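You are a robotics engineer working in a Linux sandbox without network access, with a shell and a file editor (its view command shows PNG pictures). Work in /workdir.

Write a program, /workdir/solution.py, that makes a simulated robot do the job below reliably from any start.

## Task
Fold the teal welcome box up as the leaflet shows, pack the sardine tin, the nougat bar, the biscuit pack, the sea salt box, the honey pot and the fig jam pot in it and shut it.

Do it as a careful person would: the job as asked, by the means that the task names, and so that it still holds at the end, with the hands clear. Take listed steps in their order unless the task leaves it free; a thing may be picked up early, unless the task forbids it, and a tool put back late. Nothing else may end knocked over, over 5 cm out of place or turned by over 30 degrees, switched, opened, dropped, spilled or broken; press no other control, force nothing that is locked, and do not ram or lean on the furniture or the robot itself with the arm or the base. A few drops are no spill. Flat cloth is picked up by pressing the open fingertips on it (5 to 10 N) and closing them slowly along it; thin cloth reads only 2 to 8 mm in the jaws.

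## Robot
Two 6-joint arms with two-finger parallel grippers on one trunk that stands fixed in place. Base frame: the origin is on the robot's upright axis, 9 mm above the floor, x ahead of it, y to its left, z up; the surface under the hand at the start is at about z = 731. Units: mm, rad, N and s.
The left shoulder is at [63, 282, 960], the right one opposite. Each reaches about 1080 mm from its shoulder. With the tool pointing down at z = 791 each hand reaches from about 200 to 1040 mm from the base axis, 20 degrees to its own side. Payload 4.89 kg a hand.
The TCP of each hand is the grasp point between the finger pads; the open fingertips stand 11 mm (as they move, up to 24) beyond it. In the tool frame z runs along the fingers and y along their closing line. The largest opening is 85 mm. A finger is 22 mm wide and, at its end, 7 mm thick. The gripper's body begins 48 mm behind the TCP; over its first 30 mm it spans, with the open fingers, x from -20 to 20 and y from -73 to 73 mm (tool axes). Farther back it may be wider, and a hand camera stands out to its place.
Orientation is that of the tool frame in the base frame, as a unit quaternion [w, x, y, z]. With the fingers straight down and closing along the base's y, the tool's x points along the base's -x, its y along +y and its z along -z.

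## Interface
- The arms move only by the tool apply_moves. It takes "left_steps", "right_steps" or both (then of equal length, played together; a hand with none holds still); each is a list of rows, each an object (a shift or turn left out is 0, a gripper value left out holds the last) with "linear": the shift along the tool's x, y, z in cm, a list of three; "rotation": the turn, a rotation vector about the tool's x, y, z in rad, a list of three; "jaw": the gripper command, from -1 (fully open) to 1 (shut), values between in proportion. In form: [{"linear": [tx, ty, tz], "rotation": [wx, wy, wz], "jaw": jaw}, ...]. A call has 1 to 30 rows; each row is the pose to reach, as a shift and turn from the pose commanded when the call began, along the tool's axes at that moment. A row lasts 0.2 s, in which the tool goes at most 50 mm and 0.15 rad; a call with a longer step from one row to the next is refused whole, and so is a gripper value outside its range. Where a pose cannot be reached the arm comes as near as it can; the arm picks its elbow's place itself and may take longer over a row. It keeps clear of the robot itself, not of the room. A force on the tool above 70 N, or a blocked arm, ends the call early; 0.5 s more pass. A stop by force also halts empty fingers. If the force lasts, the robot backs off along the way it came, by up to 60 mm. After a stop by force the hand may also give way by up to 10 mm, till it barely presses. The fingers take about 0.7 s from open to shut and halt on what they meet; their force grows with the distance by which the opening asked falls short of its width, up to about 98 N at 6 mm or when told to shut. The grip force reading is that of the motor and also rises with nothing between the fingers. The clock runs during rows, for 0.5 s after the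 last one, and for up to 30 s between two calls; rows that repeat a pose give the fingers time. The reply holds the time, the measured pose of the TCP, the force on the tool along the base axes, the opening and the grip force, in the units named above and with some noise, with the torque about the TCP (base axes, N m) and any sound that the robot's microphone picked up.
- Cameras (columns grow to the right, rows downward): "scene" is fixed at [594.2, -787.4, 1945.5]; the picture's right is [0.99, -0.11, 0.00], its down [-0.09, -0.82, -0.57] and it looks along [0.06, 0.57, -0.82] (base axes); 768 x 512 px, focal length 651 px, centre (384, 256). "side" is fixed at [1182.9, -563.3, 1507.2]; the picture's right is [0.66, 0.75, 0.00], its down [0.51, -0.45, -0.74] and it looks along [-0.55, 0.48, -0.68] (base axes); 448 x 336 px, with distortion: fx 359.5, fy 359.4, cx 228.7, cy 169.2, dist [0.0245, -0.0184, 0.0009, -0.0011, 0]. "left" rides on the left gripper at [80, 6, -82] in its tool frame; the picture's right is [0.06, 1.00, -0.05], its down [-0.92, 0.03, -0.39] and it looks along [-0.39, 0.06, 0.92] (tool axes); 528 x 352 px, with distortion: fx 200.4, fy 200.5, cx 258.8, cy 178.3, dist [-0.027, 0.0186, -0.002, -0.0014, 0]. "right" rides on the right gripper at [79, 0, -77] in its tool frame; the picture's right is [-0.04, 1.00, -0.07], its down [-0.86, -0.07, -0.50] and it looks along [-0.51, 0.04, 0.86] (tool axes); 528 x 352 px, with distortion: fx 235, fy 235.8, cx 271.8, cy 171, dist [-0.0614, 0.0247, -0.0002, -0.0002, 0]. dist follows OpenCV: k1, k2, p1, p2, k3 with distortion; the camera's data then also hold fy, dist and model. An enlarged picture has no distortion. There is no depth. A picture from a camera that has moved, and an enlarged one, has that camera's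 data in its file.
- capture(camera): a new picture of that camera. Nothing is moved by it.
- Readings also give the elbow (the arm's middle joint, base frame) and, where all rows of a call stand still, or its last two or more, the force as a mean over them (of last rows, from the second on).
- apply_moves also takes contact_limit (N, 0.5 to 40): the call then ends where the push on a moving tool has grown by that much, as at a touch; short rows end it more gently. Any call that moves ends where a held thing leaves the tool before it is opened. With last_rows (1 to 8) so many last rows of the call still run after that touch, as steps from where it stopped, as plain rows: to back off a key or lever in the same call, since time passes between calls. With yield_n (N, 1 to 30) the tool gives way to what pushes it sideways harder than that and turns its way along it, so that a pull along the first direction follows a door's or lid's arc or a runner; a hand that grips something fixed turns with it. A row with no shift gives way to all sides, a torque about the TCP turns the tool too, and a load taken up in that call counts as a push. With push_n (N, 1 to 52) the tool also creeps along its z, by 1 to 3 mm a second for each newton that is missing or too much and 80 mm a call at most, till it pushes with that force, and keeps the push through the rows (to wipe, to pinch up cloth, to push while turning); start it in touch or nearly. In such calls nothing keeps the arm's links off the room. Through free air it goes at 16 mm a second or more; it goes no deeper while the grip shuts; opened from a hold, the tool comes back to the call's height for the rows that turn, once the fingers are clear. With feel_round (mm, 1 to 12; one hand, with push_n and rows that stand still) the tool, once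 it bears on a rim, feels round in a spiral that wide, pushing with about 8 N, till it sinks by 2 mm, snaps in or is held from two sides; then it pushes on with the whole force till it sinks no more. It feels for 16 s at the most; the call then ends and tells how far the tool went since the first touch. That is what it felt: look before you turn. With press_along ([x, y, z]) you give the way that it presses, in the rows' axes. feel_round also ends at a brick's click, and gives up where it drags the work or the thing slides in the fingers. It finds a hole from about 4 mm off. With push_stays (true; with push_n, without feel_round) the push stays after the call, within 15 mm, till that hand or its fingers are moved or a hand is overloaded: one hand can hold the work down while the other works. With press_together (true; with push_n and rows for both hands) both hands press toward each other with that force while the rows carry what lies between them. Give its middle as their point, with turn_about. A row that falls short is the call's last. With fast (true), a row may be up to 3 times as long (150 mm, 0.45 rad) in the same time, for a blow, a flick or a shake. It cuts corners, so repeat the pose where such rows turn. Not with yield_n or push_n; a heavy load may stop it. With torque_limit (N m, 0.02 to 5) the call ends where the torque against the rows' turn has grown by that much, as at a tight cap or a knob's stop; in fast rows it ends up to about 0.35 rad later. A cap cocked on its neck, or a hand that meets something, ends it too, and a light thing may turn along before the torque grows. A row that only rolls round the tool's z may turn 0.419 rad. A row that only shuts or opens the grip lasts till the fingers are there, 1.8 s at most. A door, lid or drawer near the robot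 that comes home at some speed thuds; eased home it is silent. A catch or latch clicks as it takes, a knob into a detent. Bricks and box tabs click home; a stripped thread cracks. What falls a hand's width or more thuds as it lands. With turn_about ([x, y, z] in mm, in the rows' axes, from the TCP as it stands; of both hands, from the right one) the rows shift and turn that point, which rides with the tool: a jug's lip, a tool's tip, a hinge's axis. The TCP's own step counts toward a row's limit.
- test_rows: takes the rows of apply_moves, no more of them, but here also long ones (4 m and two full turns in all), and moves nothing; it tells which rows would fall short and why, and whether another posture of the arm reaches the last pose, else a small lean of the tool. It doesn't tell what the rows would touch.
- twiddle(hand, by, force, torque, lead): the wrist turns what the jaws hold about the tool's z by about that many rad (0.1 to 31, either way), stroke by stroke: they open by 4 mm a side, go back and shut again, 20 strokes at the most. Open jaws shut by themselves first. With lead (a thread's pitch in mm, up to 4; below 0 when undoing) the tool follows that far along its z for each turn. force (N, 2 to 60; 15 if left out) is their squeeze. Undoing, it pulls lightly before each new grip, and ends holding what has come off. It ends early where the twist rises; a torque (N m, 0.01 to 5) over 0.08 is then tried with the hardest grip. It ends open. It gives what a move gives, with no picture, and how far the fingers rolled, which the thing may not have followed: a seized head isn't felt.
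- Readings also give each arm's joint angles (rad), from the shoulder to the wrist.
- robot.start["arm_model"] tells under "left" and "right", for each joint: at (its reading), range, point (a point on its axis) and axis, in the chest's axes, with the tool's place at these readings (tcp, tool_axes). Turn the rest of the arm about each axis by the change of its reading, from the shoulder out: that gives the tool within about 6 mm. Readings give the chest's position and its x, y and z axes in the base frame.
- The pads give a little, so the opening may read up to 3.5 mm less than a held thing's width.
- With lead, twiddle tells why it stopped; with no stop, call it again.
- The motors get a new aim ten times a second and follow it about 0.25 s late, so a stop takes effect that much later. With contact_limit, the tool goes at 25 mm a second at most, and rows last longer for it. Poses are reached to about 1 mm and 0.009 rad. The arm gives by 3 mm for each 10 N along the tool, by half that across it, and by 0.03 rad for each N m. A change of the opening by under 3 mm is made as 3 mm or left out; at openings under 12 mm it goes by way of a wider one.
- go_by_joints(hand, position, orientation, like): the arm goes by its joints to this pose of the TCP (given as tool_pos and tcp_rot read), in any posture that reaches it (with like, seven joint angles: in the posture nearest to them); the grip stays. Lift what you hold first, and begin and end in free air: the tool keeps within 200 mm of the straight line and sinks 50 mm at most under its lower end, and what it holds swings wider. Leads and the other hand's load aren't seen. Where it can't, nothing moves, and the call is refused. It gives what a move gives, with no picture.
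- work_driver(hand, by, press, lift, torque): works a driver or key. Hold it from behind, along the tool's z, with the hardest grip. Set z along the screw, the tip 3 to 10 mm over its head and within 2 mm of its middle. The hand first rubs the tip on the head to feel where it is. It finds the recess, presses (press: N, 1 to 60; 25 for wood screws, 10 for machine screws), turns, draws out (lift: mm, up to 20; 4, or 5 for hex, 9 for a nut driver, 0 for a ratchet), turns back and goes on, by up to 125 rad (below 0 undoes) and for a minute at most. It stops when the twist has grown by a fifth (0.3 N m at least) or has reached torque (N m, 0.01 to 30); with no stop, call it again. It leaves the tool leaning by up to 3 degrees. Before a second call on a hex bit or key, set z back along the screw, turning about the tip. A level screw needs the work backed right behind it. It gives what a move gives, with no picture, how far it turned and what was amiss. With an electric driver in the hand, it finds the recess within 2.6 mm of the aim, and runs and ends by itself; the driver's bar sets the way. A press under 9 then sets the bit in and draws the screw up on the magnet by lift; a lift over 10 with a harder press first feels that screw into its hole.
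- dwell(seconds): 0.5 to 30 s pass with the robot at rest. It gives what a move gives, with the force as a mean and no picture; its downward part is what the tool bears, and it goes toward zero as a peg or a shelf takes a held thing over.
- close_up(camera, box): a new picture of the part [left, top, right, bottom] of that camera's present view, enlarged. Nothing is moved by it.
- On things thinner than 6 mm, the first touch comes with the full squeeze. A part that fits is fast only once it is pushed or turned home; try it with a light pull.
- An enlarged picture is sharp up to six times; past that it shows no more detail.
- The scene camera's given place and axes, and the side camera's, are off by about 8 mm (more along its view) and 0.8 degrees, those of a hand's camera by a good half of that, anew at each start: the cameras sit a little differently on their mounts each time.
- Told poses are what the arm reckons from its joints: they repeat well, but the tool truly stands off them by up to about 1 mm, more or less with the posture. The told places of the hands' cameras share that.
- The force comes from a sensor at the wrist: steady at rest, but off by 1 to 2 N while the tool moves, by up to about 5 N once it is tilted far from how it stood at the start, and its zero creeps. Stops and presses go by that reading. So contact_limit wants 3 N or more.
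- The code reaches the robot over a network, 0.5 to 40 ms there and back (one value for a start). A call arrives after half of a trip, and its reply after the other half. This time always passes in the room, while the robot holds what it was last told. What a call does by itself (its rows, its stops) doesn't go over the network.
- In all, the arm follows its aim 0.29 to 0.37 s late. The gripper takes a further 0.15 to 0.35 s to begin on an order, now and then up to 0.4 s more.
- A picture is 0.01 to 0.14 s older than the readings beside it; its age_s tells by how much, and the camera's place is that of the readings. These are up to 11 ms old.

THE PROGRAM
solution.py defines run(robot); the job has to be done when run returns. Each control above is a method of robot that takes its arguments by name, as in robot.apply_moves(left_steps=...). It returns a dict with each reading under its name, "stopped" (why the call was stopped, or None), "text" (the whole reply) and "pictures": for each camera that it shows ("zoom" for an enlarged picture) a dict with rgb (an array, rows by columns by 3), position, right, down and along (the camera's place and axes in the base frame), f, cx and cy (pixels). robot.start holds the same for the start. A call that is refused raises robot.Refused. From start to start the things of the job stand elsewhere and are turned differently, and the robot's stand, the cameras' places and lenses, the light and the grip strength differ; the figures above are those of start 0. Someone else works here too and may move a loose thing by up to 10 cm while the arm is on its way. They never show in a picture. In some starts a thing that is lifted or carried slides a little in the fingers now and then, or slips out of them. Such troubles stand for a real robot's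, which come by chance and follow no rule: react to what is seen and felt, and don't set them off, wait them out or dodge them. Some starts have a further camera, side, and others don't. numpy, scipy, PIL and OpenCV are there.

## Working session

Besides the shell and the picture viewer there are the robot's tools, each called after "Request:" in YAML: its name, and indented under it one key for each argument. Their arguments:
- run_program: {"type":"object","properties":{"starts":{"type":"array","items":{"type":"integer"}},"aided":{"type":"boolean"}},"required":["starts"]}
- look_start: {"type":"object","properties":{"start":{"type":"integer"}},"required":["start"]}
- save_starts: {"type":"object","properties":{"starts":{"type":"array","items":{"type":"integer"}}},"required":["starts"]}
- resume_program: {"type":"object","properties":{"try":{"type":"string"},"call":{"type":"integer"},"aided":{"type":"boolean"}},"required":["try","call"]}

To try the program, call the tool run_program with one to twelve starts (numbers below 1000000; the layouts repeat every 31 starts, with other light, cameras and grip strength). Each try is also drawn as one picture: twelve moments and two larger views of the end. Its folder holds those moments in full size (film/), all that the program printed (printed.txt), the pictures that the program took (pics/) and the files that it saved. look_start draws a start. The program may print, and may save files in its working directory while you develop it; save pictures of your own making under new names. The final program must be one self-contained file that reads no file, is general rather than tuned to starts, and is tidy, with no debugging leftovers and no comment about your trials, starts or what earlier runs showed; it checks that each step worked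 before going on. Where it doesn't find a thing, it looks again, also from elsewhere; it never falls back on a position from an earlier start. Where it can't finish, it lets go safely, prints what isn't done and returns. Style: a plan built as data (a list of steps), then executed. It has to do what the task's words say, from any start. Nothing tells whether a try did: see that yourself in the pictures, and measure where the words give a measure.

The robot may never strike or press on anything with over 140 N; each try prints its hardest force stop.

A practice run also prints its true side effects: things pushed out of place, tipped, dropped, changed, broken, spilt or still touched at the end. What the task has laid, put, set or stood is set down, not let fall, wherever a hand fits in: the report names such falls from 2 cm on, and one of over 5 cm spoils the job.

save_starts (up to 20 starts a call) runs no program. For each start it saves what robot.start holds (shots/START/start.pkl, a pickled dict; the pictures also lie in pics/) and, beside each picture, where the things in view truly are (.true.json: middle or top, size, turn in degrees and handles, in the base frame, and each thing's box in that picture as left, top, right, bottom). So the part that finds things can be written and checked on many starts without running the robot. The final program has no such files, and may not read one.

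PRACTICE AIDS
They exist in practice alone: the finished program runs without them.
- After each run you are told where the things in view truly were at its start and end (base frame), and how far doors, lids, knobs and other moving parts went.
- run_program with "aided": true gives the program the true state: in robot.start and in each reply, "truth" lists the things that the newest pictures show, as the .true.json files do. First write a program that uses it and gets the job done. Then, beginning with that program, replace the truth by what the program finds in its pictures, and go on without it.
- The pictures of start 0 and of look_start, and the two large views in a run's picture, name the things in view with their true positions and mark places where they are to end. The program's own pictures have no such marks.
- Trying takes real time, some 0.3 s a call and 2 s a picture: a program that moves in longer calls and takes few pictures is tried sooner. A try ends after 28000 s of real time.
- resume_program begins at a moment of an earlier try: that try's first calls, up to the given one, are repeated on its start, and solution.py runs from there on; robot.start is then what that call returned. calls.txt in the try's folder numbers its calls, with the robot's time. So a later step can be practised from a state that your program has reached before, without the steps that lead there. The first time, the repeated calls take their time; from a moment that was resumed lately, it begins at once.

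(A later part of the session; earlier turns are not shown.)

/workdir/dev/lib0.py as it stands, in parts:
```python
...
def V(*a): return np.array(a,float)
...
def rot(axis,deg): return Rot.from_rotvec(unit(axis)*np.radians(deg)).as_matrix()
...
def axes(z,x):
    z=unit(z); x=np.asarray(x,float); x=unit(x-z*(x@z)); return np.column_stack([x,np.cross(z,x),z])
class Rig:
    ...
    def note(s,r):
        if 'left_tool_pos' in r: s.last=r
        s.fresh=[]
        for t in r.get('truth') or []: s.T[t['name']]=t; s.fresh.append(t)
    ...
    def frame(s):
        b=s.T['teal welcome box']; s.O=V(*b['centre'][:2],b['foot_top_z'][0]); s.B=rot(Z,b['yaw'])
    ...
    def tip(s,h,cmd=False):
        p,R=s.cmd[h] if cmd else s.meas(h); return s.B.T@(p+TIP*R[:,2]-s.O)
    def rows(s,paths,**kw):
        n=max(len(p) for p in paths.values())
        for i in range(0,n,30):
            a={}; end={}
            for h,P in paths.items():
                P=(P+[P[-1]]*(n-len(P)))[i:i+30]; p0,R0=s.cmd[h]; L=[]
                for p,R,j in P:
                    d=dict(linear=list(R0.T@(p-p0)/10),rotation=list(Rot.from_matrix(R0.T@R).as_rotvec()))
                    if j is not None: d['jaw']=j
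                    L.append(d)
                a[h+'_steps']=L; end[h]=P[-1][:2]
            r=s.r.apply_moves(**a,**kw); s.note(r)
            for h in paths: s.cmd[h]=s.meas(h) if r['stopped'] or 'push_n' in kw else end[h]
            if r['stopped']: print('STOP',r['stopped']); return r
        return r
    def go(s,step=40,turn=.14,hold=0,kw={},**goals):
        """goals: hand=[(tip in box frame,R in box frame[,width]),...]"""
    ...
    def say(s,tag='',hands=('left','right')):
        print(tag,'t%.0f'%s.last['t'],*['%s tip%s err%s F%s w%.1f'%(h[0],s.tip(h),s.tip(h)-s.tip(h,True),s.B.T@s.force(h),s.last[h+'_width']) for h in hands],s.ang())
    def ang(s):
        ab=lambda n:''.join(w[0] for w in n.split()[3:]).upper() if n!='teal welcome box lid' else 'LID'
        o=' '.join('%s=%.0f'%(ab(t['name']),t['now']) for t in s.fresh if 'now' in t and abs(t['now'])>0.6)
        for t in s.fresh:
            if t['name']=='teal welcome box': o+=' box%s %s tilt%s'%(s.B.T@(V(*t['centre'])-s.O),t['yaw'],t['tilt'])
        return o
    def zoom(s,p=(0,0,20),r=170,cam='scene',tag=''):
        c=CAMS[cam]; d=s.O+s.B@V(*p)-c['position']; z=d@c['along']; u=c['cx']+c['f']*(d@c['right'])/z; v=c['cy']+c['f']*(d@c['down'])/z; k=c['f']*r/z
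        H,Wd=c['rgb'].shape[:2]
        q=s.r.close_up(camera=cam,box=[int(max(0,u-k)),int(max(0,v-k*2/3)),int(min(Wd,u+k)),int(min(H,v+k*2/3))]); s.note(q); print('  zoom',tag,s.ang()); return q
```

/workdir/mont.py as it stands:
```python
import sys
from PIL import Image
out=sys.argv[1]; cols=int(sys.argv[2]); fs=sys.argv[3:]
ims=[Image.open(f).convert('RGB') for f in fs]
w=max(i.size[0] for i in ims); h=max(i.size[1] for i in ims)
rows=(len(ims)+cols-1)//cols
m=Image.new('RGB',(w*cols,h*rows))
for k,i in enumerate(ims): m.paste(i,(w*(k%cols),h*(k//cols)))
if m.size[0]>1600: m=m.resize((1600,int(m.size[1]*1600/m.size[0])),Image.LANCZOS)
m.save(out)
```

Request:
run_program:
  starts: [3]
  aided: true

```text
start 3: the program ran to its end; ended at 47 s after 31 calls; force stops 0; side effects: none; picture: runs/004_start3/film.png
truly, at the start (base frame, mm): teal welcome box middle [773.0, 15.0, 735.0], turned 176.0 degrees; sardine tin middle [731.0, 343.0, 744.0], turned -148.0 degrees; teal welcome box inside top [773.0, 14.0, 736.0], turned 176.0 degrees; nougat bar middle [684.0, -384.0, 744.0], turned 159.0 degrees; biscuit pack middle [628.0, -458.0, 748.0], turned -87.0 degrees; sea salt box middle [874.0, -385.0, 750.0], turned 2.0 degrees; honey pot middle [627.0, 311.0, 752.0], turned 121.0 degrees; fig jam pot middle [748.0, 432.0, 752.0], turned 50.0 degrees; teal welcome box right front ear middle [661.0, 137.0, 735.0], turned to -0.0 degrees (shut 90.0, open 0.0); teal welcome box inner wall middle [786.0, 181.0, 735.0], turned to -0.0 degrees (shut 90.0, open 0.0); teal welcome box wall top middle [784.0, 154.0, 735.0], turned to -0.0 degrees (shut 90.0, open 0.0); teal welcome box front wall middle [782.0, 126.0, 735.0], turned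 to -0.0 degrees (shut 90.0, open 0.0); teal welcome box lid flap middle [749.0, -303.0, 735.0], turned to 0.0 degrees (shut 90.0, open 0.0); teal welcome box right side middle [652.0, 25.0, 735.0], turned to 0.0 degrees (shut 90.0, open 0.0); teal welcome box right lid wing middle [646.0, -196.0, 735.0], turned to 0.0 degrees (shut 90.0, open 0.0); teal welcome box lid middle [757.0, -201.0, 735.0], turned to 0.0 degrees (shut 90.0, open 0.0)
truly, at the end (base frame, mm): teal welcome box middle [773.0, 15.0, 735.0], turned 176.0 degrees; sardine tin middle [731.0, 343.0, 744.0], turned -148.0 degrees; teal welcome box inside top [773.0, 14.0, 736.0], turned 176.0 degrees; nougat bar middle [684.0, -384.0, 744.0], turned 159.0 degrees; biscuit pack middle [628.0, -458.0, 748.0], turned -87.0 degrees; sea salt box middle [874.0, -385.0, 750.0], turned 2.0 degrees; honey pot middle [627.0, 311.0, 752.0], turned 121.0 degrees; fig jam pot middle [748.0, 432.0, 752.0], turned 50.0 degrees; teal welcome box front wall middle [782.0, 126.0, 735.0], turned to 0.0 degrees (shut 90.0, open 0.0); teal welcome box wall top middle [784.0, 154.0, 735.0], turned to 0.0 degrees (shut 90.0, open 0.0); teal welcome box inner wall middle [786.0, 181.0, 735.0], turned to 0.0 degrees (shut 90.0, open 0.0); teal welcome box left side middle [894.0, 6.0, 735.0], turned to 0.0 degrees (shut 90.0, open 0.0); teal welcome box left front ear middle [903.0, 118.0, 735.0], turned to 0.0 degrees (shut 90.0, open 0.0); teal welcome box lid middle [757.0, -201.0, 735.0], turned to 0.0 degrees (shut 90.0, open 0.0); teal welcome box right side middle [652.0, 25.0, 735.0], turned to -0.0 degrees (shut 90.0, open 0.0); teal welcome box right front ear middle [661.0, 137.0, 735.0], turned to 0.0 degrees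 (shut 90.0, open 0.0)
truly, parts that move: teal welcome box right front ear turns from 90 (shut) to 0 (open) degrees: -0 at the start, -0 to -0 on the way, 0 at the end; teal welcome box inner wall turns from 90 (shut) to 0 (open) degrees: -0 at the start, -0 to -0 on the way, 0 at the end; teal welcome box wall top turns from 90 (shut) to 0 (open) degrees: -0 at the start, -0 to -0 on the way, 0 at the end; teal welcome box front wall turns from 90 (shut) to 0 (open) degrees: -0 at the start, -0 to -0 on the way, 0 at the end; teal welcome box lid flap turns from 90 (shut) to 0 (open) degrees: 0 at the start, 0 to 0 on the way, 0 at the end; teal welcome box right side turns from 90 (shut) to 0 (open) degrees: 0 at the start, 0 to 0 on the way, -0 at the end; teal welcome box right lid wing turns from 90 (shut) to 0 (open) degrees: 0 at the start, 0 to 0 on the way, 0 at the end; teal welcome box lid turns from 90 (shut) to 0 (open) degrees: 0 at the start, 0 to 0 on the way, 0 at the end
. 0.] F[-0.1 -0.8  0.5] w0.0  box[0. 0. 2.] 176.0 tilt0
 t16 l tip[-20.4 -55.8  15. ] err[-0.4 -0.8  0. ] F[-0.1  0.3  0.1] w0.0 r tip[-149.9  200.5   30.2] err[0.1 0.5 0.2] F[ 0.1 -0.9 -1.2] w0.0  box[0. 0. 2.] 176.0 tilt0
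STOP stopped in row 16 (left hand): the force on the tool changed by as much as was asked; the commanded pose now lies on the row's line, as far along as the tool got
touch base t20 l tip[-20.5 -55.4   2.9] err[0. 0. 0.] F[-0.1 -0.2  1. ] w0.0 r tip[-150.   200.5   30.1] err[-0.   0.5  0.1] F[ 0.2 -0.8 -1.4] w0.0  box[0. 0. 2.] 176.0 tilt0
press 1 t21 l tip[-20.5 -55.4   2.8] err[0.  0.  0.9] F[0.2 0.1 3.1] w0.0 r tip[-149.9  200.6   30.1] err[0.1 0.6 0.1] F[ 0.  -0.5 -1.4] w0.0  box[0. 0. 2.] 176.0 tilt0
press 2 t23 l tip[-20.5 -55.4   2.8] err[0.  0.  1.9] F[ 1.  -0.6  4.9] w0.0 r tip[-149.9  200.6   30.2] err[0.1 0.6 0.2] F[ 0.2 -0.6 -1.5] w0.0  box[0. 0. 2.] 176.0 tilt0
press 3 t24 l tip[-20.5 -55.4   2.8] err[0.  0.  2.9] F[ 1.3 -0.4  7.1] w0.0 r tip[-149.8  200.5   30.3] err[0.2 0.5 0.3] F[ 0.2 -0.8 -1.3] w0.0  box[0. 0. 2.] 176.0 tilt0
press 5 t25 l tip[-20.5 -55.4   2.7] err[0.  0.  4.8] F[ 2.7 -1.  10.8] w0.0 r tip[-149.7  200.6   30.4] err[0.3 0.6 0.4] F[ 0.1 -0.7 -1.4] w0.0  box[0. 0. 2.] 176.0 tilt0
  zoom   box[0. 0. 2.] 176.0 tilt0
  zoom   box[0. 0. 2.] 176.0 tilt0
up t26 l tip[-20.  -55.5  22.9] err[ 0.5 -0.1  0. ] F[-0.2 -0.1 -0.2] w0.0 r tip[-149.9  200.5   30.1] err[0.1 0.5 0.1] F[ 0.3 -0.4 -0.6] w0.0  box[0. 0. 2.] 176.0 tilt0
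 t30 l tip[-20.  -55.4  22.8] err[ 0.5  0.  -0.1] F[ 0.  -0.2  0. ] w0.0 r tip[  0.3 200.9 129.4] err[ 0.3  0.9 -0.6] F[ 3.2 -5.   1.7] w0.0  box[0. 0. 2.] 176.0 tilt0
up t34 l tip[-19.9 -55.5  23. ] err[ 0.7 -0.   0.1] F[-0.   0.5  0.3] w0.0 r tip[  0.3 200.9 129.5] err[ 0.3  0.9 -0.5] F[ 2.9 -5.1  1.7] w0.0  box[0. 0. 2.] 176.0 tilt0
up t39 l tip[-20.2 -55.3  23.2] err[0.3 0.1 0.3] F[ 0.2 -0.4  0.3] w0.0 r tip[  0.4 200.9 129.5] err[ 0.4  0.9 -0.5] F[ 3.  -5.   1.7] w0.0  box[0. 0. 2.] 176.0 tilt0
up t42 l tip[-20.3 -55.3  23.2] err[0.2 0.1 0.3] F[ 0.1 -0.3  0.5] w20.2 r tip[  0.4 200.9 129.5] err[ 0.4  0.9 -0.5] F[ 2.9 -4.7  1.6] w0.0  box[0. 0. 2.] 176.0 tilt0
up t44 l tip[-20.3 -55.3  23.2] err[0.2 0.1 0.3] F[ 0.3 -0.3  0.4] w44.6 r tip[  0.4 200.9 129.5] err[ 0.4  0.9 -0.5] F[ 3.  -4.8  1.9] w0.0  box[0. 0. 2.] 176.0 tilt0
up t47 l tip[-20.3 -55.3  23.2] err[0.2 0.1 0.3] F[ 0.1 -0.3 -0.1] w85.0 r tip[  0.3 200.9 129.5] err[ 0.3  0.9 -0.5] F[ 2.8 -4.8  1.6] w0.0  box[0. 0. 2.] 176.0 tilt0
```

```bash
cd /workdir; d=$(ls -d runs/* | tail -1); cat $d/printed.txt; ls $d/pics | grep png
```

```text
t: 1.9
left_tool_pos: [779.7, 114.8, 956.8]
left_tcp_rot: [0.002, 0.034, 0.999, 0.002]
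left_wrist_force: [0.3, 0.1, 0.2]
left_torque: [-0.02, 0.05, 0.0]
left_width: 0.0
left_grasp_force: 68.9
left_joint angles: [0.23, 0.735, 0.0, 1.031, 1.772, 1.574, 0.162]
left_elbow: [336.1, 348.0, 1275.1]
right_tool_pos: [759.1, -184.2, 956.9]
right_tcp_rot: [-0.003, 0.034, 0.999, -0.002]
right_wrist_force: [0.2, 0.2, -0.5]
right_torque: [-0.04, 0.01, 0.01]
right_width: 0.0
right_grasp_force: 68.5
right_joint angles: [0.143, 0.627, 0.0, 1.216, 1.836, 1.573, 0.213]
right_elbow: [305.0, -376.8, 1304.3]
left joints allow a turn about the tool's z of: [3.142, -2.793]
right joints allow a turn about the tool's z of: [2.793, -3.142]
chest position: [0.1, 0.0, 959.9]
chest axes: [[1.0, 0.0, -0.0001], [0.0, 1.0, 0.0], [0.0001, 0.0, 1.0]] ['stopped', 'text', 't', 'left_tool_pos', 'left_tcp_rot', 'left_wrist_force', 'left_torque', 'left_width', 'left_grasp_force', 'left_joint angles', 'left_elbow', 'right_tool_pos', 'right_tcp_rot', 'right_wrist_force', 'right_torque', 'right_width', 'right_grasp_force', 'right_joint angles', 'right_elbow', "left joints allow a turn about the tool's z of", "right joints allow a turn about the tool's z of", 'chest position', 'chest axes', 'truth', 'pictures'] []
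 t2 l tip[   0.2 -100.1  199.8] err[ 0.2 -0.1 -0.2] F[-0.3 -0.1  0.2] w0.0 r tip[  0.1 199.8 199.9] err[ 0.1 -0.2 -0.1] F[-0.2 -0.2 -0.5] w0.0  box[0. 0. 2.] 176.0 tilt0
 box[0. 0. 2.] 176.0 tilt0 16
 box[0. 0. 2.] 176.0 tilt0 16
 t4 l tip[-20.6 -55.8  15.3] err[-0.6 -0.8  0.3] F[0.2 0.1 1. ] w0.0 r tip[  0.2 200.2  15.5] err[0.2 0.2 0.5] F[-0.7 -0.5 -0.2] w0.0  box[0. 0. 2.] 176.0 tilt0
STOP stopped in row 16 (right hand): the force on the tool changed by as much as was asked; the commanded pose now lies on the row's line, as far along as the tool got
touch lid t8 l tip[-20.5 -55.7  14.9] err[-0.5 -0.7 -0.1] F[0.2 0.2 0.8] w0.0 r tip[  0.4 200.2   2.2] err[0. 0. 0.] F[-0.4 -0.7  0.8] w0.0  box[0. 0. 2.] 176.0 tilt0
t: 7.5
left_tool_pos: [797.3, 69.1, 771.9]
left_tcp_rot: [0.001, 0.034, 0.999, 0.001]
left_wrist_force: [-0.2, -0.2, 0.8]
left_torque: [0.03, -0.02, 0.0]
left_width: 0.0
left_grasp_force: 68.9
left_joint angles: [0.281, 0.993, 0.0, 1.049, 2.042, 1.574, 0.213]
left_elbow: [400.1, 315.0, 1191.9]
right_tool_pos: [758.7, -184.6, 759.2]
right_tcp_rot: [-0.002, 0.034, 0.999, -0.001]
right_wrist_force: [0.4, 0.7, 0.8]
right_torque: [-0.1, 0.02, 0.01]
right_width: 0.0
right_grasp_force: 75.6
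right_joint angles: [0.143, 0.843, 0.0, 1.391, 2.231, 1.573, 0.211]
right_elbow: [373.0, -368.0, 1243.0]
right 
 t8 l tip[-20.5 -55.7  14.9] err[-0.5 -0.7 -0.1] F[ 0.  -0.2  0.5] w0.0 r tip[  0.4 200.2   2.2] err[0. 0. 0.] F[-0.2 -0.8  0.2] w0.0  box[0. 0. 2.] 176.0 tilt0
 t9 l tip[-20.5 -55.8  14.9] err[-0.5 -0.8 -0.1] F[ 0.1 -0.1  0.8] w0.0 r tip[  0.4 199.8  29.8] err[ 0.4 -0.2 -0.2] F[ 0.1 -0.5 -0.8] w0.0  box[0. 0. 2.] 176.0 tilt0
 t11 l tip[-20.6 -55.7  14.9] err[-0.6 -0.7 -0.1] F[0.1 0.  0.4] w0.0 r tip[-149.5  200.    15.5] err[0.5 0.  0.5] F[ 0.8 -0.9 -0.7] w0.0  box[0. 0. 2.] 176.0 tilt0
STOP stopped in row 20 (right hand): the force on the tool changed by as much as was asked; the commanded pose now lies on the row's line, as far along as the tool got
touch table t15 l tip[-20.5 -55.7  14.9] err[-0.5 -0.7 -0.1] F[0.  0.  0.4] w0.0 r tip[-149.9  199.7   -0.8] err[0. 0. 0.] F[-0.1 -0.8  0.5] w0.0  box[0. 0. 2.] 176.0 tilt0
 t16 l tip[-20.4 -55.8  15. ] err[-0.4 -0.8  0. ] F[-0.1  0.3  0.1] w0.0 r tip[-149.9  200.5   30.2] err[0.1 0.5 0.2] F[ 0.1 -0.9 -1.2] w0.0  box[0. 0. 2.] 176.0 tilt0
STOP stopped in row 16 (left hand): the force on the tool changed by as much as was asked; the commanded pose now lies on the row's line, as far along as the tool got
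touch base t20 l tip[-20.5 -55.4   2.9] err[0. 0. 0.] F[-0.1 -0.2  1. ] w0.0 r tip[-150.   200.5   30.1] err[-0.   0.5  0.1] F[ 0.2 -0.8 -1.4] w0.0  box[0. 0. 2.] 176.0 tilt0
press 1 t21 l tip[-20.5 -55.4   2.8] err[0.  0.  0.9] F[0.2 0.1 3.1] w0.0 r tip[-149.9  200.6   30.1] err[0.1 0.6 0.1] F[ 0.  -0.5 -1.4] w0.0  box[0. 0. 2.] 176.0 tilt0
press 2 t23 l tip[-20.5 -55.4   2.8] err[0.  0.  1.9] F[ 1.  -0.6  4.9] w0.0 r tip[-149.9  200.6   30.2] err[0.1 0.6 0.2] F[ 0.2 -0.6 -1.5] w0.0  box[0. 0. 2.] 176.0 tilt0
press 3 t24 l tip[-20.5 -55.4   2.8] err[0.  0.  2.9] F[ 1.3 -0.4  7.1] w0.0 r tip[-149.8  200.5   30.3] err[0.2 0.5 0.3] F[ 0.2 -0.8 -1.3] w0.0  box[0. 0. 2.] 176.0 tilt0
press 5 t25 l tip[-20.5 -55.4   2.7] err[0.  0.  4.8] F[ 2.7 -1.  10.8] w0.0 r tip[-149.7  200.6   30.4] err[0.3 0.6 0.4] F[ 0.1 -0.7 -1.4] w0.0  box[0. 0. 2.] 176.0 tilt0
  zoom   box[0. 0. 2.] 176.0 tilt0
  zoom   box[0. 0. 2.] 176.0 tilt0
up t26 l tip[-20.  -55.5  22.9] err[ 0.5 -0.1  0. ] F[-0.2 -0.1 -0.2] w0.0 r tip[-149.9  200.5   30.1] err[0.1 0.5 0.1] F[ 0.3 -0.4 -0.6] w0.0  box[0. 0. 2.] 176.0 tilt0
 t30 l tip[-20.  -55.4  22.8] err[ 0.5  0.  -0.1] F[ 0.  -0.2  0. ] w0.0 r tip[  0.3 200.9 129.4] err[ 0.3  0.9 -0.6] F[ 3.2 -5.   1.7] w0.0  box[0. 0. 2.] 176.0 tilt0
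up t34 l tip[-19.9 -55.5  23. ] err[ 0.7 -0.   0.1] F[-0.   0.5  0.3] w0.0 r tip[  0.3 200.9 129.5] err[ 0.3  0.9 -0.5] F[ 2.9 -5.1  1.7] w0.0  box[0. 0. 2.] 176.0 tilt0
up t39 l tip[-20.2 -55.3  23.2] err[0.3 0.1 0.3] F[ 0.2 -0.4  0.3] w0.0 r tip[  0.4 200.9 129.5] err[ 0.4  0.9 -0.5] F[ 3.  -5.   1.7] w0.0  box[0. 0. 2.] 176.0 tilt0
up t42 l tip[-20.3 -55.3  23.2] err[0.2 0.1 0.3] F[ 0.1 -0.3  0.5] w20.2 r tip[  0.4 200.9 129.5] err[ 0.4  0.9 -0.5] F[ 2.9 -4.7  1.6] w0.0  box[0. 0. 2.] 176.0 tilt0
up t44 l tip[-20.3 -55.3  23.2] err[0.2 0.1 0.3] F[ 0.3 -0.3  0.4] w44.6 r tip[  0.4 200.9 129.5] err[ 0.4  0.9 -0.5] F[ 3.  -4.8  1.9] w0.0  box[0. 0. 2.] 176.0 tilt0
up t47 l tip[-20.3 -55.3  23.2] err[0.2 0.1 0.3] F[ 0.1 -0.3 -0.1] w85.0 r tip[  0.3 200.9 129.5] err[ 0.3  0.9 -0.5] F[ 2.8 -4.8  1.6] w0.0  box[0. 0. 2.] 176.0 tilt0
000_left.png
000_right.png
000_scene.png
000_side.png
002_left.png
003_right.png
019_zoom.png
020_zoom.png
024_right.png
025_zoom.png
028_zoom.png
031_zoom.png
033_zoom.png
035_zoom.png
038_zoom.png
```

```bash
cd /workdir; d=runs/004_start3/pics; python3 mont.py pics/a.png 3 $d/002_left.png $d/003_right.png $d/019_zoom.png $d/024_right.png $d/025_zoom.png $d/028_zoom.png $d/031_zoom.png $d/035_zoom.png $d/038_zoom.png
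```

```text
(no output)
```

View /workdir/pics/a.png

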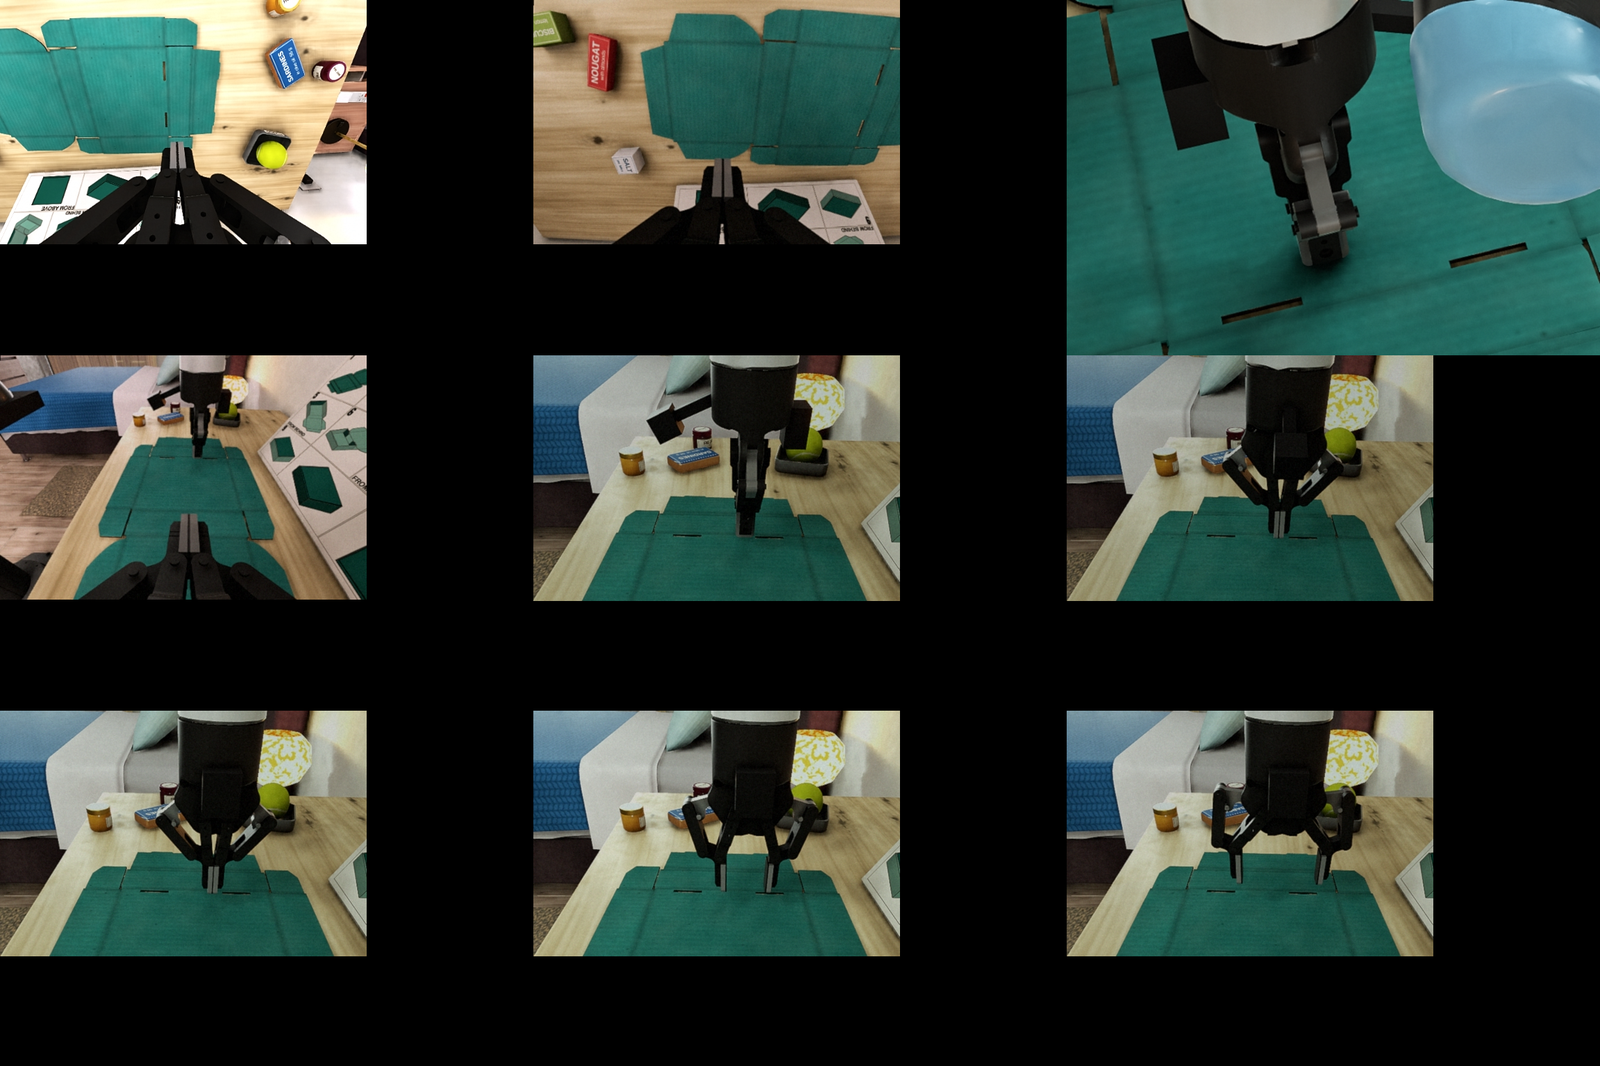

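```bash
cd /workdir; cat > dev/cam.py <<'E'
import json,numpy as np,cv2
from PIL import Image
def load(f):
    c=json.load(open(f.replace('.png','.json')))
    c={k:(np.array(v,float) if isinstance(v,list) else v) for k,v in c.items()}
    c['rgb']=np.array(Image.open(f).convert('RGB')); return c
def project(c,P):
    d=np.asarray(P,float)-c['position']; z=d@c['along']; x=d@c['right']/z; y=d@c['down']/z
    if 'dist' in c:
        k1,k2,p1,p2,k3=c['dist']; r2=x*x+y*y; k=1+r2*(k1+r2*(k2+r2*k3))
        x,y=x*k+2*p1*x*y+p2*(r2+2*x*x),y*k+p1*(r2+2*y*y)+2*p2*x*y
    return np.stack([c['cx']+c['f']*x,c['cy']+c.get('fy',c['f'])*y],-1)
def rectify(c,O,u,v,ur,vr,s=3,grid=10):
    a=np.arange(ur[0]*s,ur[1]*s)/s; b=np.arange(vr[0]*s,vr[1]*s)/s
    P=O+a[None,:,None]*u+b[:,None,None]*v
    m=(project(c,P)-.5).astype(np.float32)
    im=cv2.remap(c['rgb'],m[...,0],m[...,1],cv2.INTER_CUBIC)
    if grid:
        o=im.copy()
        for x in range(-(-ur[0]//grid)*grid,ur[1],grid):
            cv2.line(o,(int((x-ur[0])*s),0),(int((x-ur[0])*s),9999),(255,0,0) if x%50==0 else (255,255,255),1)
        for y in range(-(-vr[0]//grid)*grid,vr[1],grid):
            cv2.line(o,(0,int((y-vr[0])*s)),(9999,int((y-vr[0])*s)),(255,0,0) if y%50==0 else (255,255,255),1)
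        im=cv2.addWeighted(im,.7,o,.3,0)
        for x in range(-(-ur[0]//50)*50,ur[1],50): cv2.putText(im,str(x),(int((x-ur[0])*s),12),0,.4,(255,255,0))
        for y in range(-(-vr[0]//50)*50,vr[1],50): cv2.putText(im,str(y),(0,int((y-vr[0])*s)),0,.4,(255,255,0))
    return im
E
cat > /tmp/a.py <<'E'
import sys; sys.path.insert(0,'dev')
from cam import *
from lib0 import *
d='runs/004_start3/pics/'
O=V(773,15,733.6);B=rot(Z,176)
ims=[]
for f in ['025','031','035','038']:
    c=load(d+f+'_zoom.png'); c['rgb']=(255*(c['rgb']/255)**.5).astype(np.uint8)
    ims.append(rectify(c,O+B@V(-20,-55+5,23.4),-B[:,0],-Z,(-110 if f=='025' else -80,80 if f!='025' else 60),(-190,10),2.4))
Image.fromarray(np.hstack(ims)).save('pics/a.png')
c=load('runs/003_start5/pics/006_zoom.png')
a=rectify(load(d+'002_left.png'),O+3*Z,B[:,1],-B[:,0],(-200,100),(-155,155),2.9)
b=rectify(load(d+'003_right.png'),O+3*Z,B[:,1],-B[:,0],(100,350),(-155,155),2.9)
Image.fromarray(np.hstack([a,b])).save('pics/b.png')
E
python3 /tmp/a.py
```

```text
(no output)
```

View /workdir/pics/a.png

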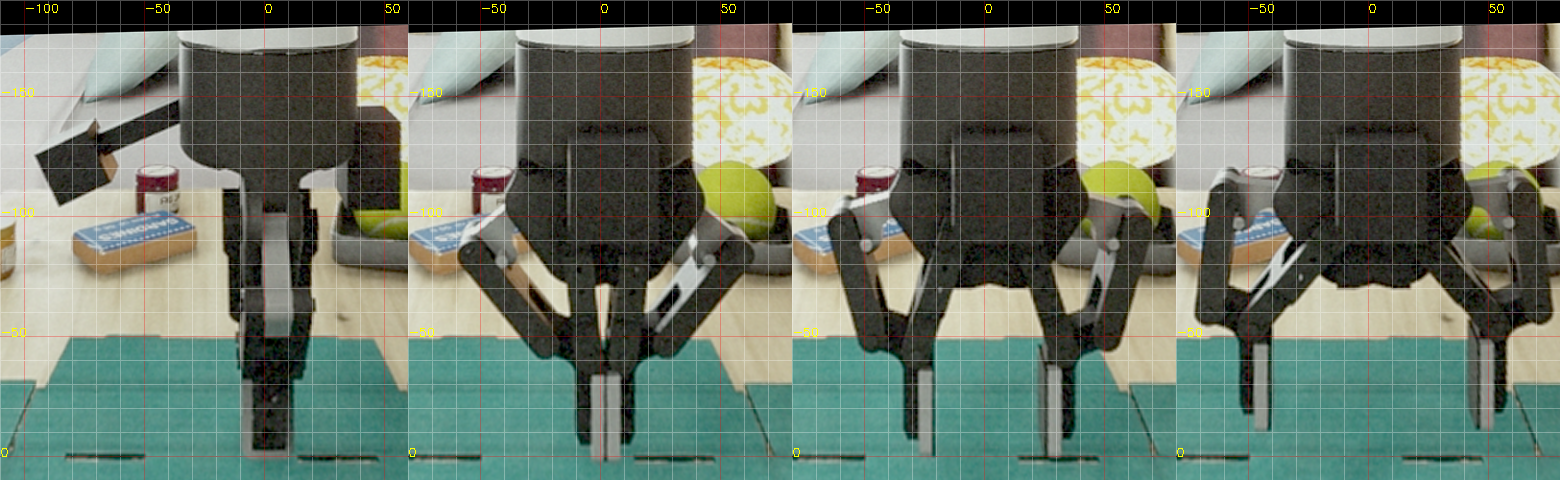

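View /workdir/pics/b.png

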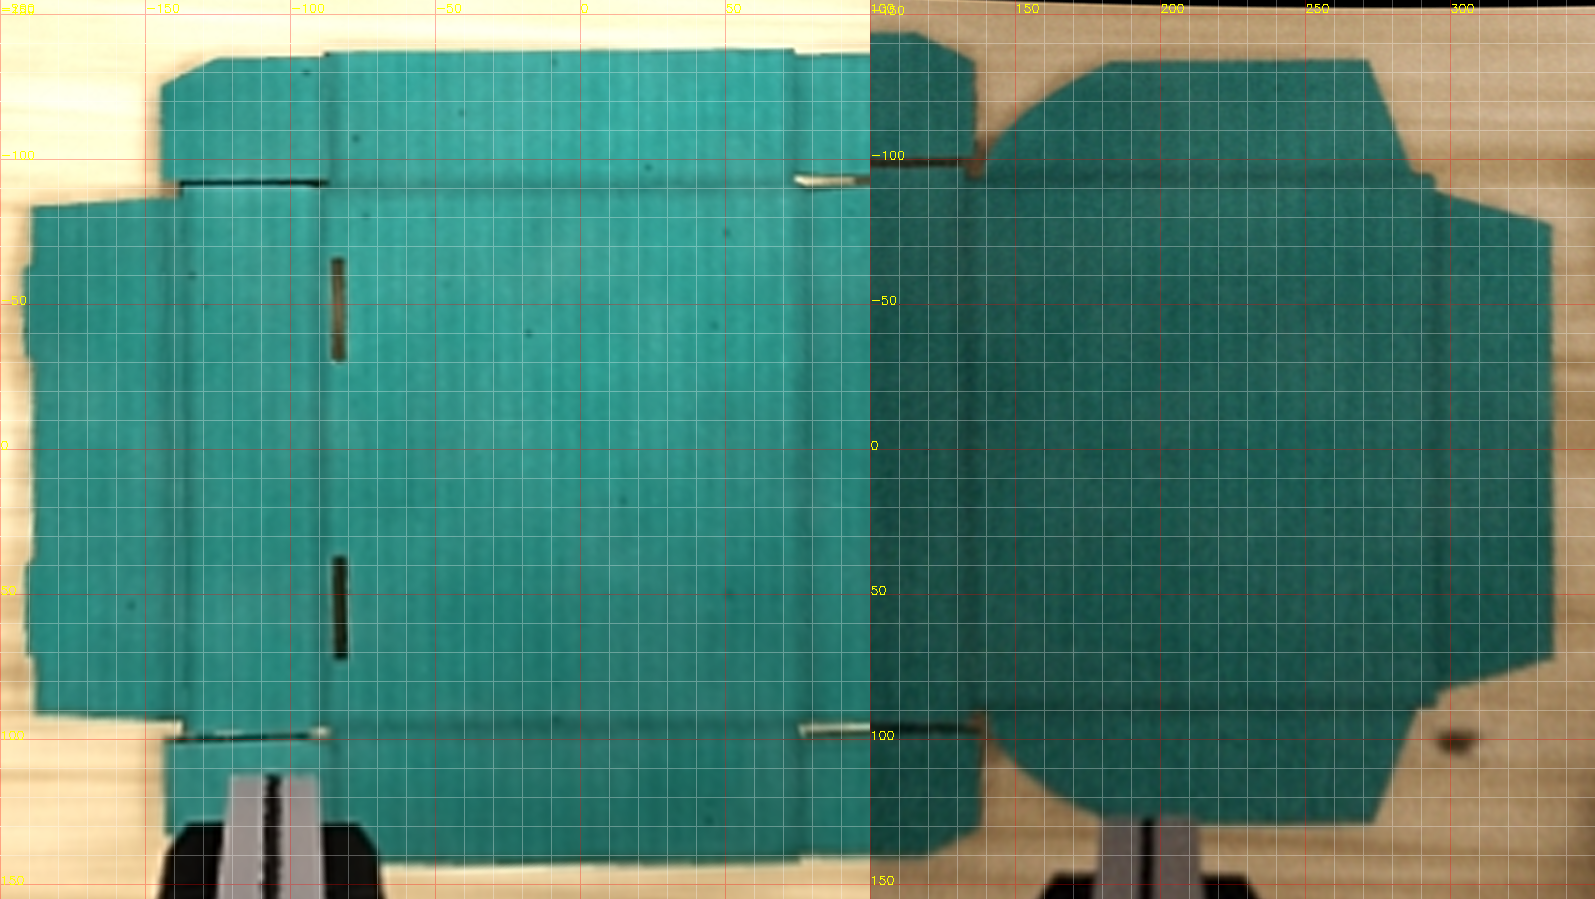

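```bash
cd /workdir; cat > dev/e2.py <<'E'
def run(robot):
    global CAMS
    CAMS=robot.start['pictures']
    g=Rig(robot); g.frame()
    D=axes(-Z,X); L=rot(X,20)@D; H=['right']
    g.go(left=((-20,-55,15),L,0),right=((163,30,10),D,0))
    g.go(left=((-20,-55,-5),L),step=1,kw=dict(contact_limit=4))
    g.go(left=(g.tip('left',True)-Z*9,L))
    g.go(right=((163,30,-5),D),step=1,kw=dict(contact_limit=4)); z0=g.tip('right')[2]
    g.go(right=((163,30,z0+.7),D)); g.say()
    g.go(right=((150,30,z0+.7),D),step=.6,kw=dict(contact_limit=3)); g.say('edge')
    e=g.tip('right'); 
    def arc(t,r): t=np.radians(t); return (V(e[0]-49.4+r*np.cos(t)+.8*np.sin(t),30,z0+1.5+r*np.sin(t)-.8*np.cos(t)),D)
    g.go(right=arc(0,48.2),hold=2); g.say('pre',H)
    for t in (5,10,20,30,45,60):
        g.go(right=[arc(t-4,48.2),arc(t,48.2)],step=3,hold=2); g.say(t,H)
    g.zoom((100,0,20),120)
    g.go(right=arc(60,56)); g.say('free',H)
    g.note(robot.dwell(seconds=5)); g.say('5s',H)
    for T in (90,110,130):
        g.go(right=[arc(60,60),arc(30,60),arc(8,60),arc(10,40)])
        g.go(right=[arc(t,35) for t in np.arange(20,T+1,10)],step=6,hold=2); g.say(T,H)
        g.go(right=[arc(t,35) for t in np.arange(T,19,-10)],step=6); g.say('free',H)
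        g.note(robot.dwell(seconds=10)); print(g.ang())
    g.note(robot.dwell(seconds=30)); print(g.ang())
    g.zoom((100,0,20),120)
E
sed -i "s/print('STOP',r\['stopped'\])/print('STOP',r['stopped'][:100]) if 'as was asked' not in r['stopped'] else 0/" dev/lib0.py
cat dev/lib0.py dev/e2.py > solution.py
```

```text
(no output)
```

Request:
run_program:
  starts: [3]
  aided: true

```text
start 3: the program ran to its end; ended at 131 s after 30 calls; force stops 0; side effects: welcome box is still touched; picture: runs/005_start3/film.png
truly, at the start (base frame, mm): teal welcome box middle [773.0, 15.0, 735.0], turned 176.0 degrees; sardine tin middle [731.0, 343.0, 744.0], turned -148.0 degrees; teal welcome box inside top [773.0, 14.0, 736.0], turned 176.0 degrees; nougat bar middle [684.0, -384.0, 744.0], turned 159.0 degrees; biscuit pack middle [628.0, -458.0, 748.0], turned -87.0 degrees; sea salt box middle [874.0, -385.0, 750.0], turned 2.0 degrees; honey pot middle [627.0, 311.0, 752.0], turned 121.0 degrees; fig jam pot middle [748.0, 432.0, 752.0], turned 50.0 degrees; teal welcome box right front ear middle [661.0, 137.0, 735.0], turned to -0.0 degrees (shut 90.0, open 0.0); teal welcome box inner wall middle [786.0, 181.0, 735.0], turned to -0.0 degrees (shut 90.0, open 0.0); teal welcome box wall top middle [784.0, 154.0, 735.0], turned to -0.0 degrees (shut 90.0, open 0.0); teal welcome box front wall middle [782.0, 126.0, 735.0], turned to -0.0 degrees (shut 90.0, open 0.0); teal welcome box lid flap middle [749.0, -303.0, 735.0], turned to 0.0 degrees (shut 90.0, open 0.0); teal welcome box right side middle [652.0, 25.0, 735.0], turned to 0.0 degrees (shut 90.0, open 0.0); teal welcome box right lid wing middle [646.0, -196.0, 735.0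], turned to 0.0 degrees (shut 90.0, open 0.0); teal welcome box lid middle [757.0, -201.0, 735.0], turned to 0.0 degrees (shut 90.0, open 0.0)
truly, at the end (base frame, mm): teal welcome box middle [776.0, 15.0, 735.0], turned 176.0 degrees; sardine tin middle [731.0, 343.0, 744.0], turned -148.0 degrees; teal welcome box inside top [775.0, 13.0, 736.0], turned 176.0 degrees; nougat bar middle [684.0, -384.0, 744.0], turned 159.0 degrees; biscuit pack middle [628.0, -458.0, 748.0], turned -87.0 degrees; sea salt box middle [874.0, -385.0, 750.0], turned 2.0 degrees; honey pot middle [627.0, 311.0, 752.0], turned 121.0 degrees; fig jam pot middle [748.0, 432.0, 752.0], turned 50.0 degrees; teal welcome box right side middle [655.0, 24.0, 735.0], turned to -0.0 degrees (shut 90.0, open 0.0); teal welcome box front wall middle [784.0, 126.0, 735.0], turned to -0.0 degrees (shut 90.0, open 0.0); teal welcome box wall top middle [786.0, 154.0, 735.0], turned to -0.0 degrees (shut 90.0, open 0.0); teal welcome box right back ear middle [647.0, -86.0, 735.0], turned to -0.0 degrees (shut 90.0, open 0.0); teal welcome box inner wall middle [788.0, 181.0, 735.0], turned to 0.0 degrees (shut 90.0, open 0.0); teal welcome box left front ear middle [905.0, 118.0, 735.0], turned to 0.0 degrees (shut 90.0, open 0.0); teal welcome box left side middle [896.0, 6.0, 735.0], turned to -0.0 degrees (shut 90.0, open 0.0); teal welcome box right front ear middle [663.0, 136.0, 735.0], turned to 0.0 degrees (shut 90.0, open 0.0)
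truly, parts that move: teal welcome box right front ear turns from 90 (shut) to 0 (open) degrees: -0 at the start, -0 to -0 on the way, 0 at the end; teal welcome box inner wall turns from 90 (shut) to 0 (open) degrees: -0 at the start, -0 to -0 on the way, 0 at the end; teal welcome box wall top turns from 90 (shut) to 0 (open) degrees: -0 at the start, -0 to -0 on the way, -0 at the end; teal welcome box front wall turns from 90 (shut) to 0 (open) degrees: -0 at the start, -0 to -0 on the way, -0 at the end; teal welcome box lid flap turns from 90 (shut) to 0 (open) degrees: 0 at the start, 0 to 0 on the way, 0 at the end; teal welcome box right side turns from 90 (shut) to 0 (open) degrees: 0 at the start, 0 to 0 on the way, -0 at the end; teal welcome box right lid wing turns from 90 (shut) to 0 (open) degrees: 0 at the start, 0 to 0 on the way, 0 at the end; teal welcome box lid turns from 90 (shut) to 0 (open) degrees: 0 at the start, 0 to 0 on the way, 0 at the end
 t12 l tip[-20.4 -55.2   4.2] err[-0.2  0.1  9. ] F[-0.1  0.1  3.5] w0.0 r tip[162.4  29.6  -0.5] err[-0.6 -0.4 -0.5] F[ 0.4  0.1 -0.6] w0.0  box[0. 0. 2.] 176.0 tilt0
edge t15 l tip[-20.6 -55.4   4.5] err[-0.3 -0.1  9.3] F[-1.1  0.1  1. ] w0.0 r tip[156.1  30.2   0. ] err[0. 0. 0.] F[ 1.  -0.6 -0.7] w0.0  box[-1.  -0.1  2. ] 176.0 tilt0
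pre t16 r tip[155.2  29.8   0.1] err[ 0.3 -0.2  0.1] F[ 0.9 -0.7  0.1] w0.0  box[-3.  -0.2  2. ] 176.0 tilt0
5 t18 r tip[155.3  29.9   3.9] err[ 0.5 -0.1 -0.3] F[ 0.1 -0.9  0.3] w0.0  box[-3.  -0.2  2. ] 176.0 tilt0
10 t20 r tip[154.3  30.    8.4] err[-0.  0.  0.] F[ 0.4 -0.6 -0.8] w0.0  box[-3.  -0.2  2. ] 176.0 tilt0
20 t22 r tip[152.7  29.5  16.4] err[ 0.4 -0.5 -0.1] F[ 0.4 -0.9 -1. ] w0.0  box[-3.  -0.2  2. ] 176.0 tilt0
30 t24 r tip[149.4  29.9  24.1] err[ 0.5 -0.1 -0.1] F[ 0.4 -1.5 -0.7] w0.0  box[-3.  -0.2  2. ] 176.0 tilt0
45 t26 r tip[141.8  29.8  34.2] err[ 0.4 -0.2 -0.1] F[-0.2  0.1 -0.8] w0.0  box[-3.  -0.2  2. ] 176.0 tilt0
60 t28 r tip[132.1  29.6  42. ] err[ 0.6 -0.4 -0.1] F[ 0.5 -1.2 -0.5] w0.0  box[-3.  -0.2  2. ] 176.0 tilt0
  zoom   box[-3.  -0.2  2. ] 176.0 tilt0
free t29 r tip[135.8  29.9  48.9] err[ 0.4 -0.1  0. ] F[-0.1 -0.5 -0.9] w0.0  box[-3.  -0.2  2. ] 176.0 tilt0
5s t35 r tip[135.6  29.9  49. ] err[ 0.2 -0.1  0.1] F[-0.2 -0.6 -0.8] w0.0  box[-3.  -0.2  2. ] 176.0 tilt0
90 t40 r tip[108.2  29.9  35.3] err[ 0.7 -0.1 -0.5] F[ 0.4  0.  -0.5] w0.0  box[-3.  -0.2  2. ] 176.0 tilt0
free t44 r tip[140.1  29.1  12.3] err[ 0.2 -0.9  0.3] F[ 0.3 -0.7 -0.3] w0.0  box[-3.  -0.2  2. ] 176.0 tilt0
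 box[-3.  -0.2  2. ] 176.0 tilt0
110 t62 r tip[95.7 29.4 33.7] err[ 0.2 -0.6 -0.3] F[ 1.1 -0.  -0.3] w0.0  box[-3.  -0.2  2. ] 176.0 tilt0
free t66 r tip[140.2  29.6  12.4] err[ 0.3 -0.4  0.4] F[ 0.3 -1.1 -0.8] w0.0  box[-3.  -0.2  2. ] 176.0 tilt0
 box[-3.  -0.2  2. ] 176.0 tilt0
130 t84 r tip[85.1 29.2 28. ] err[ 0.2 -0.8 -0.1] F[-0.2 -0.4 -0.2] w0.0  box[-3.  -0.2  2. ] 176.0 tilt0
free t90 r tip[140.5  29.7  12.5] err[ 0.6 -0.3  0.5] F[-0.2 -0.6 -0.5] w0.0  box[-3.  -0.2  2. ] 176.0 tilt0
 box[-3.  -0.2  2. ] 176.0 tilt0
 box[-3.  -0.2  2. ] 176.0 tilt0
  zoom   box[-3.  -0.2  2. ] 176.0 tilt0
```

```bash
cd /workdir; sed -i "s/    g.go(left=(g.tip('left',True)-Z\*9,L))/    g.go(left=(g.tip('left',True),L),hold=5,kw=dict(push_n=25,push_stays=True)); g.say('hold')/" dev/e2.py
cat dev/lib0.py dev/e2.py > solution.py
```

```text
(no output)
```

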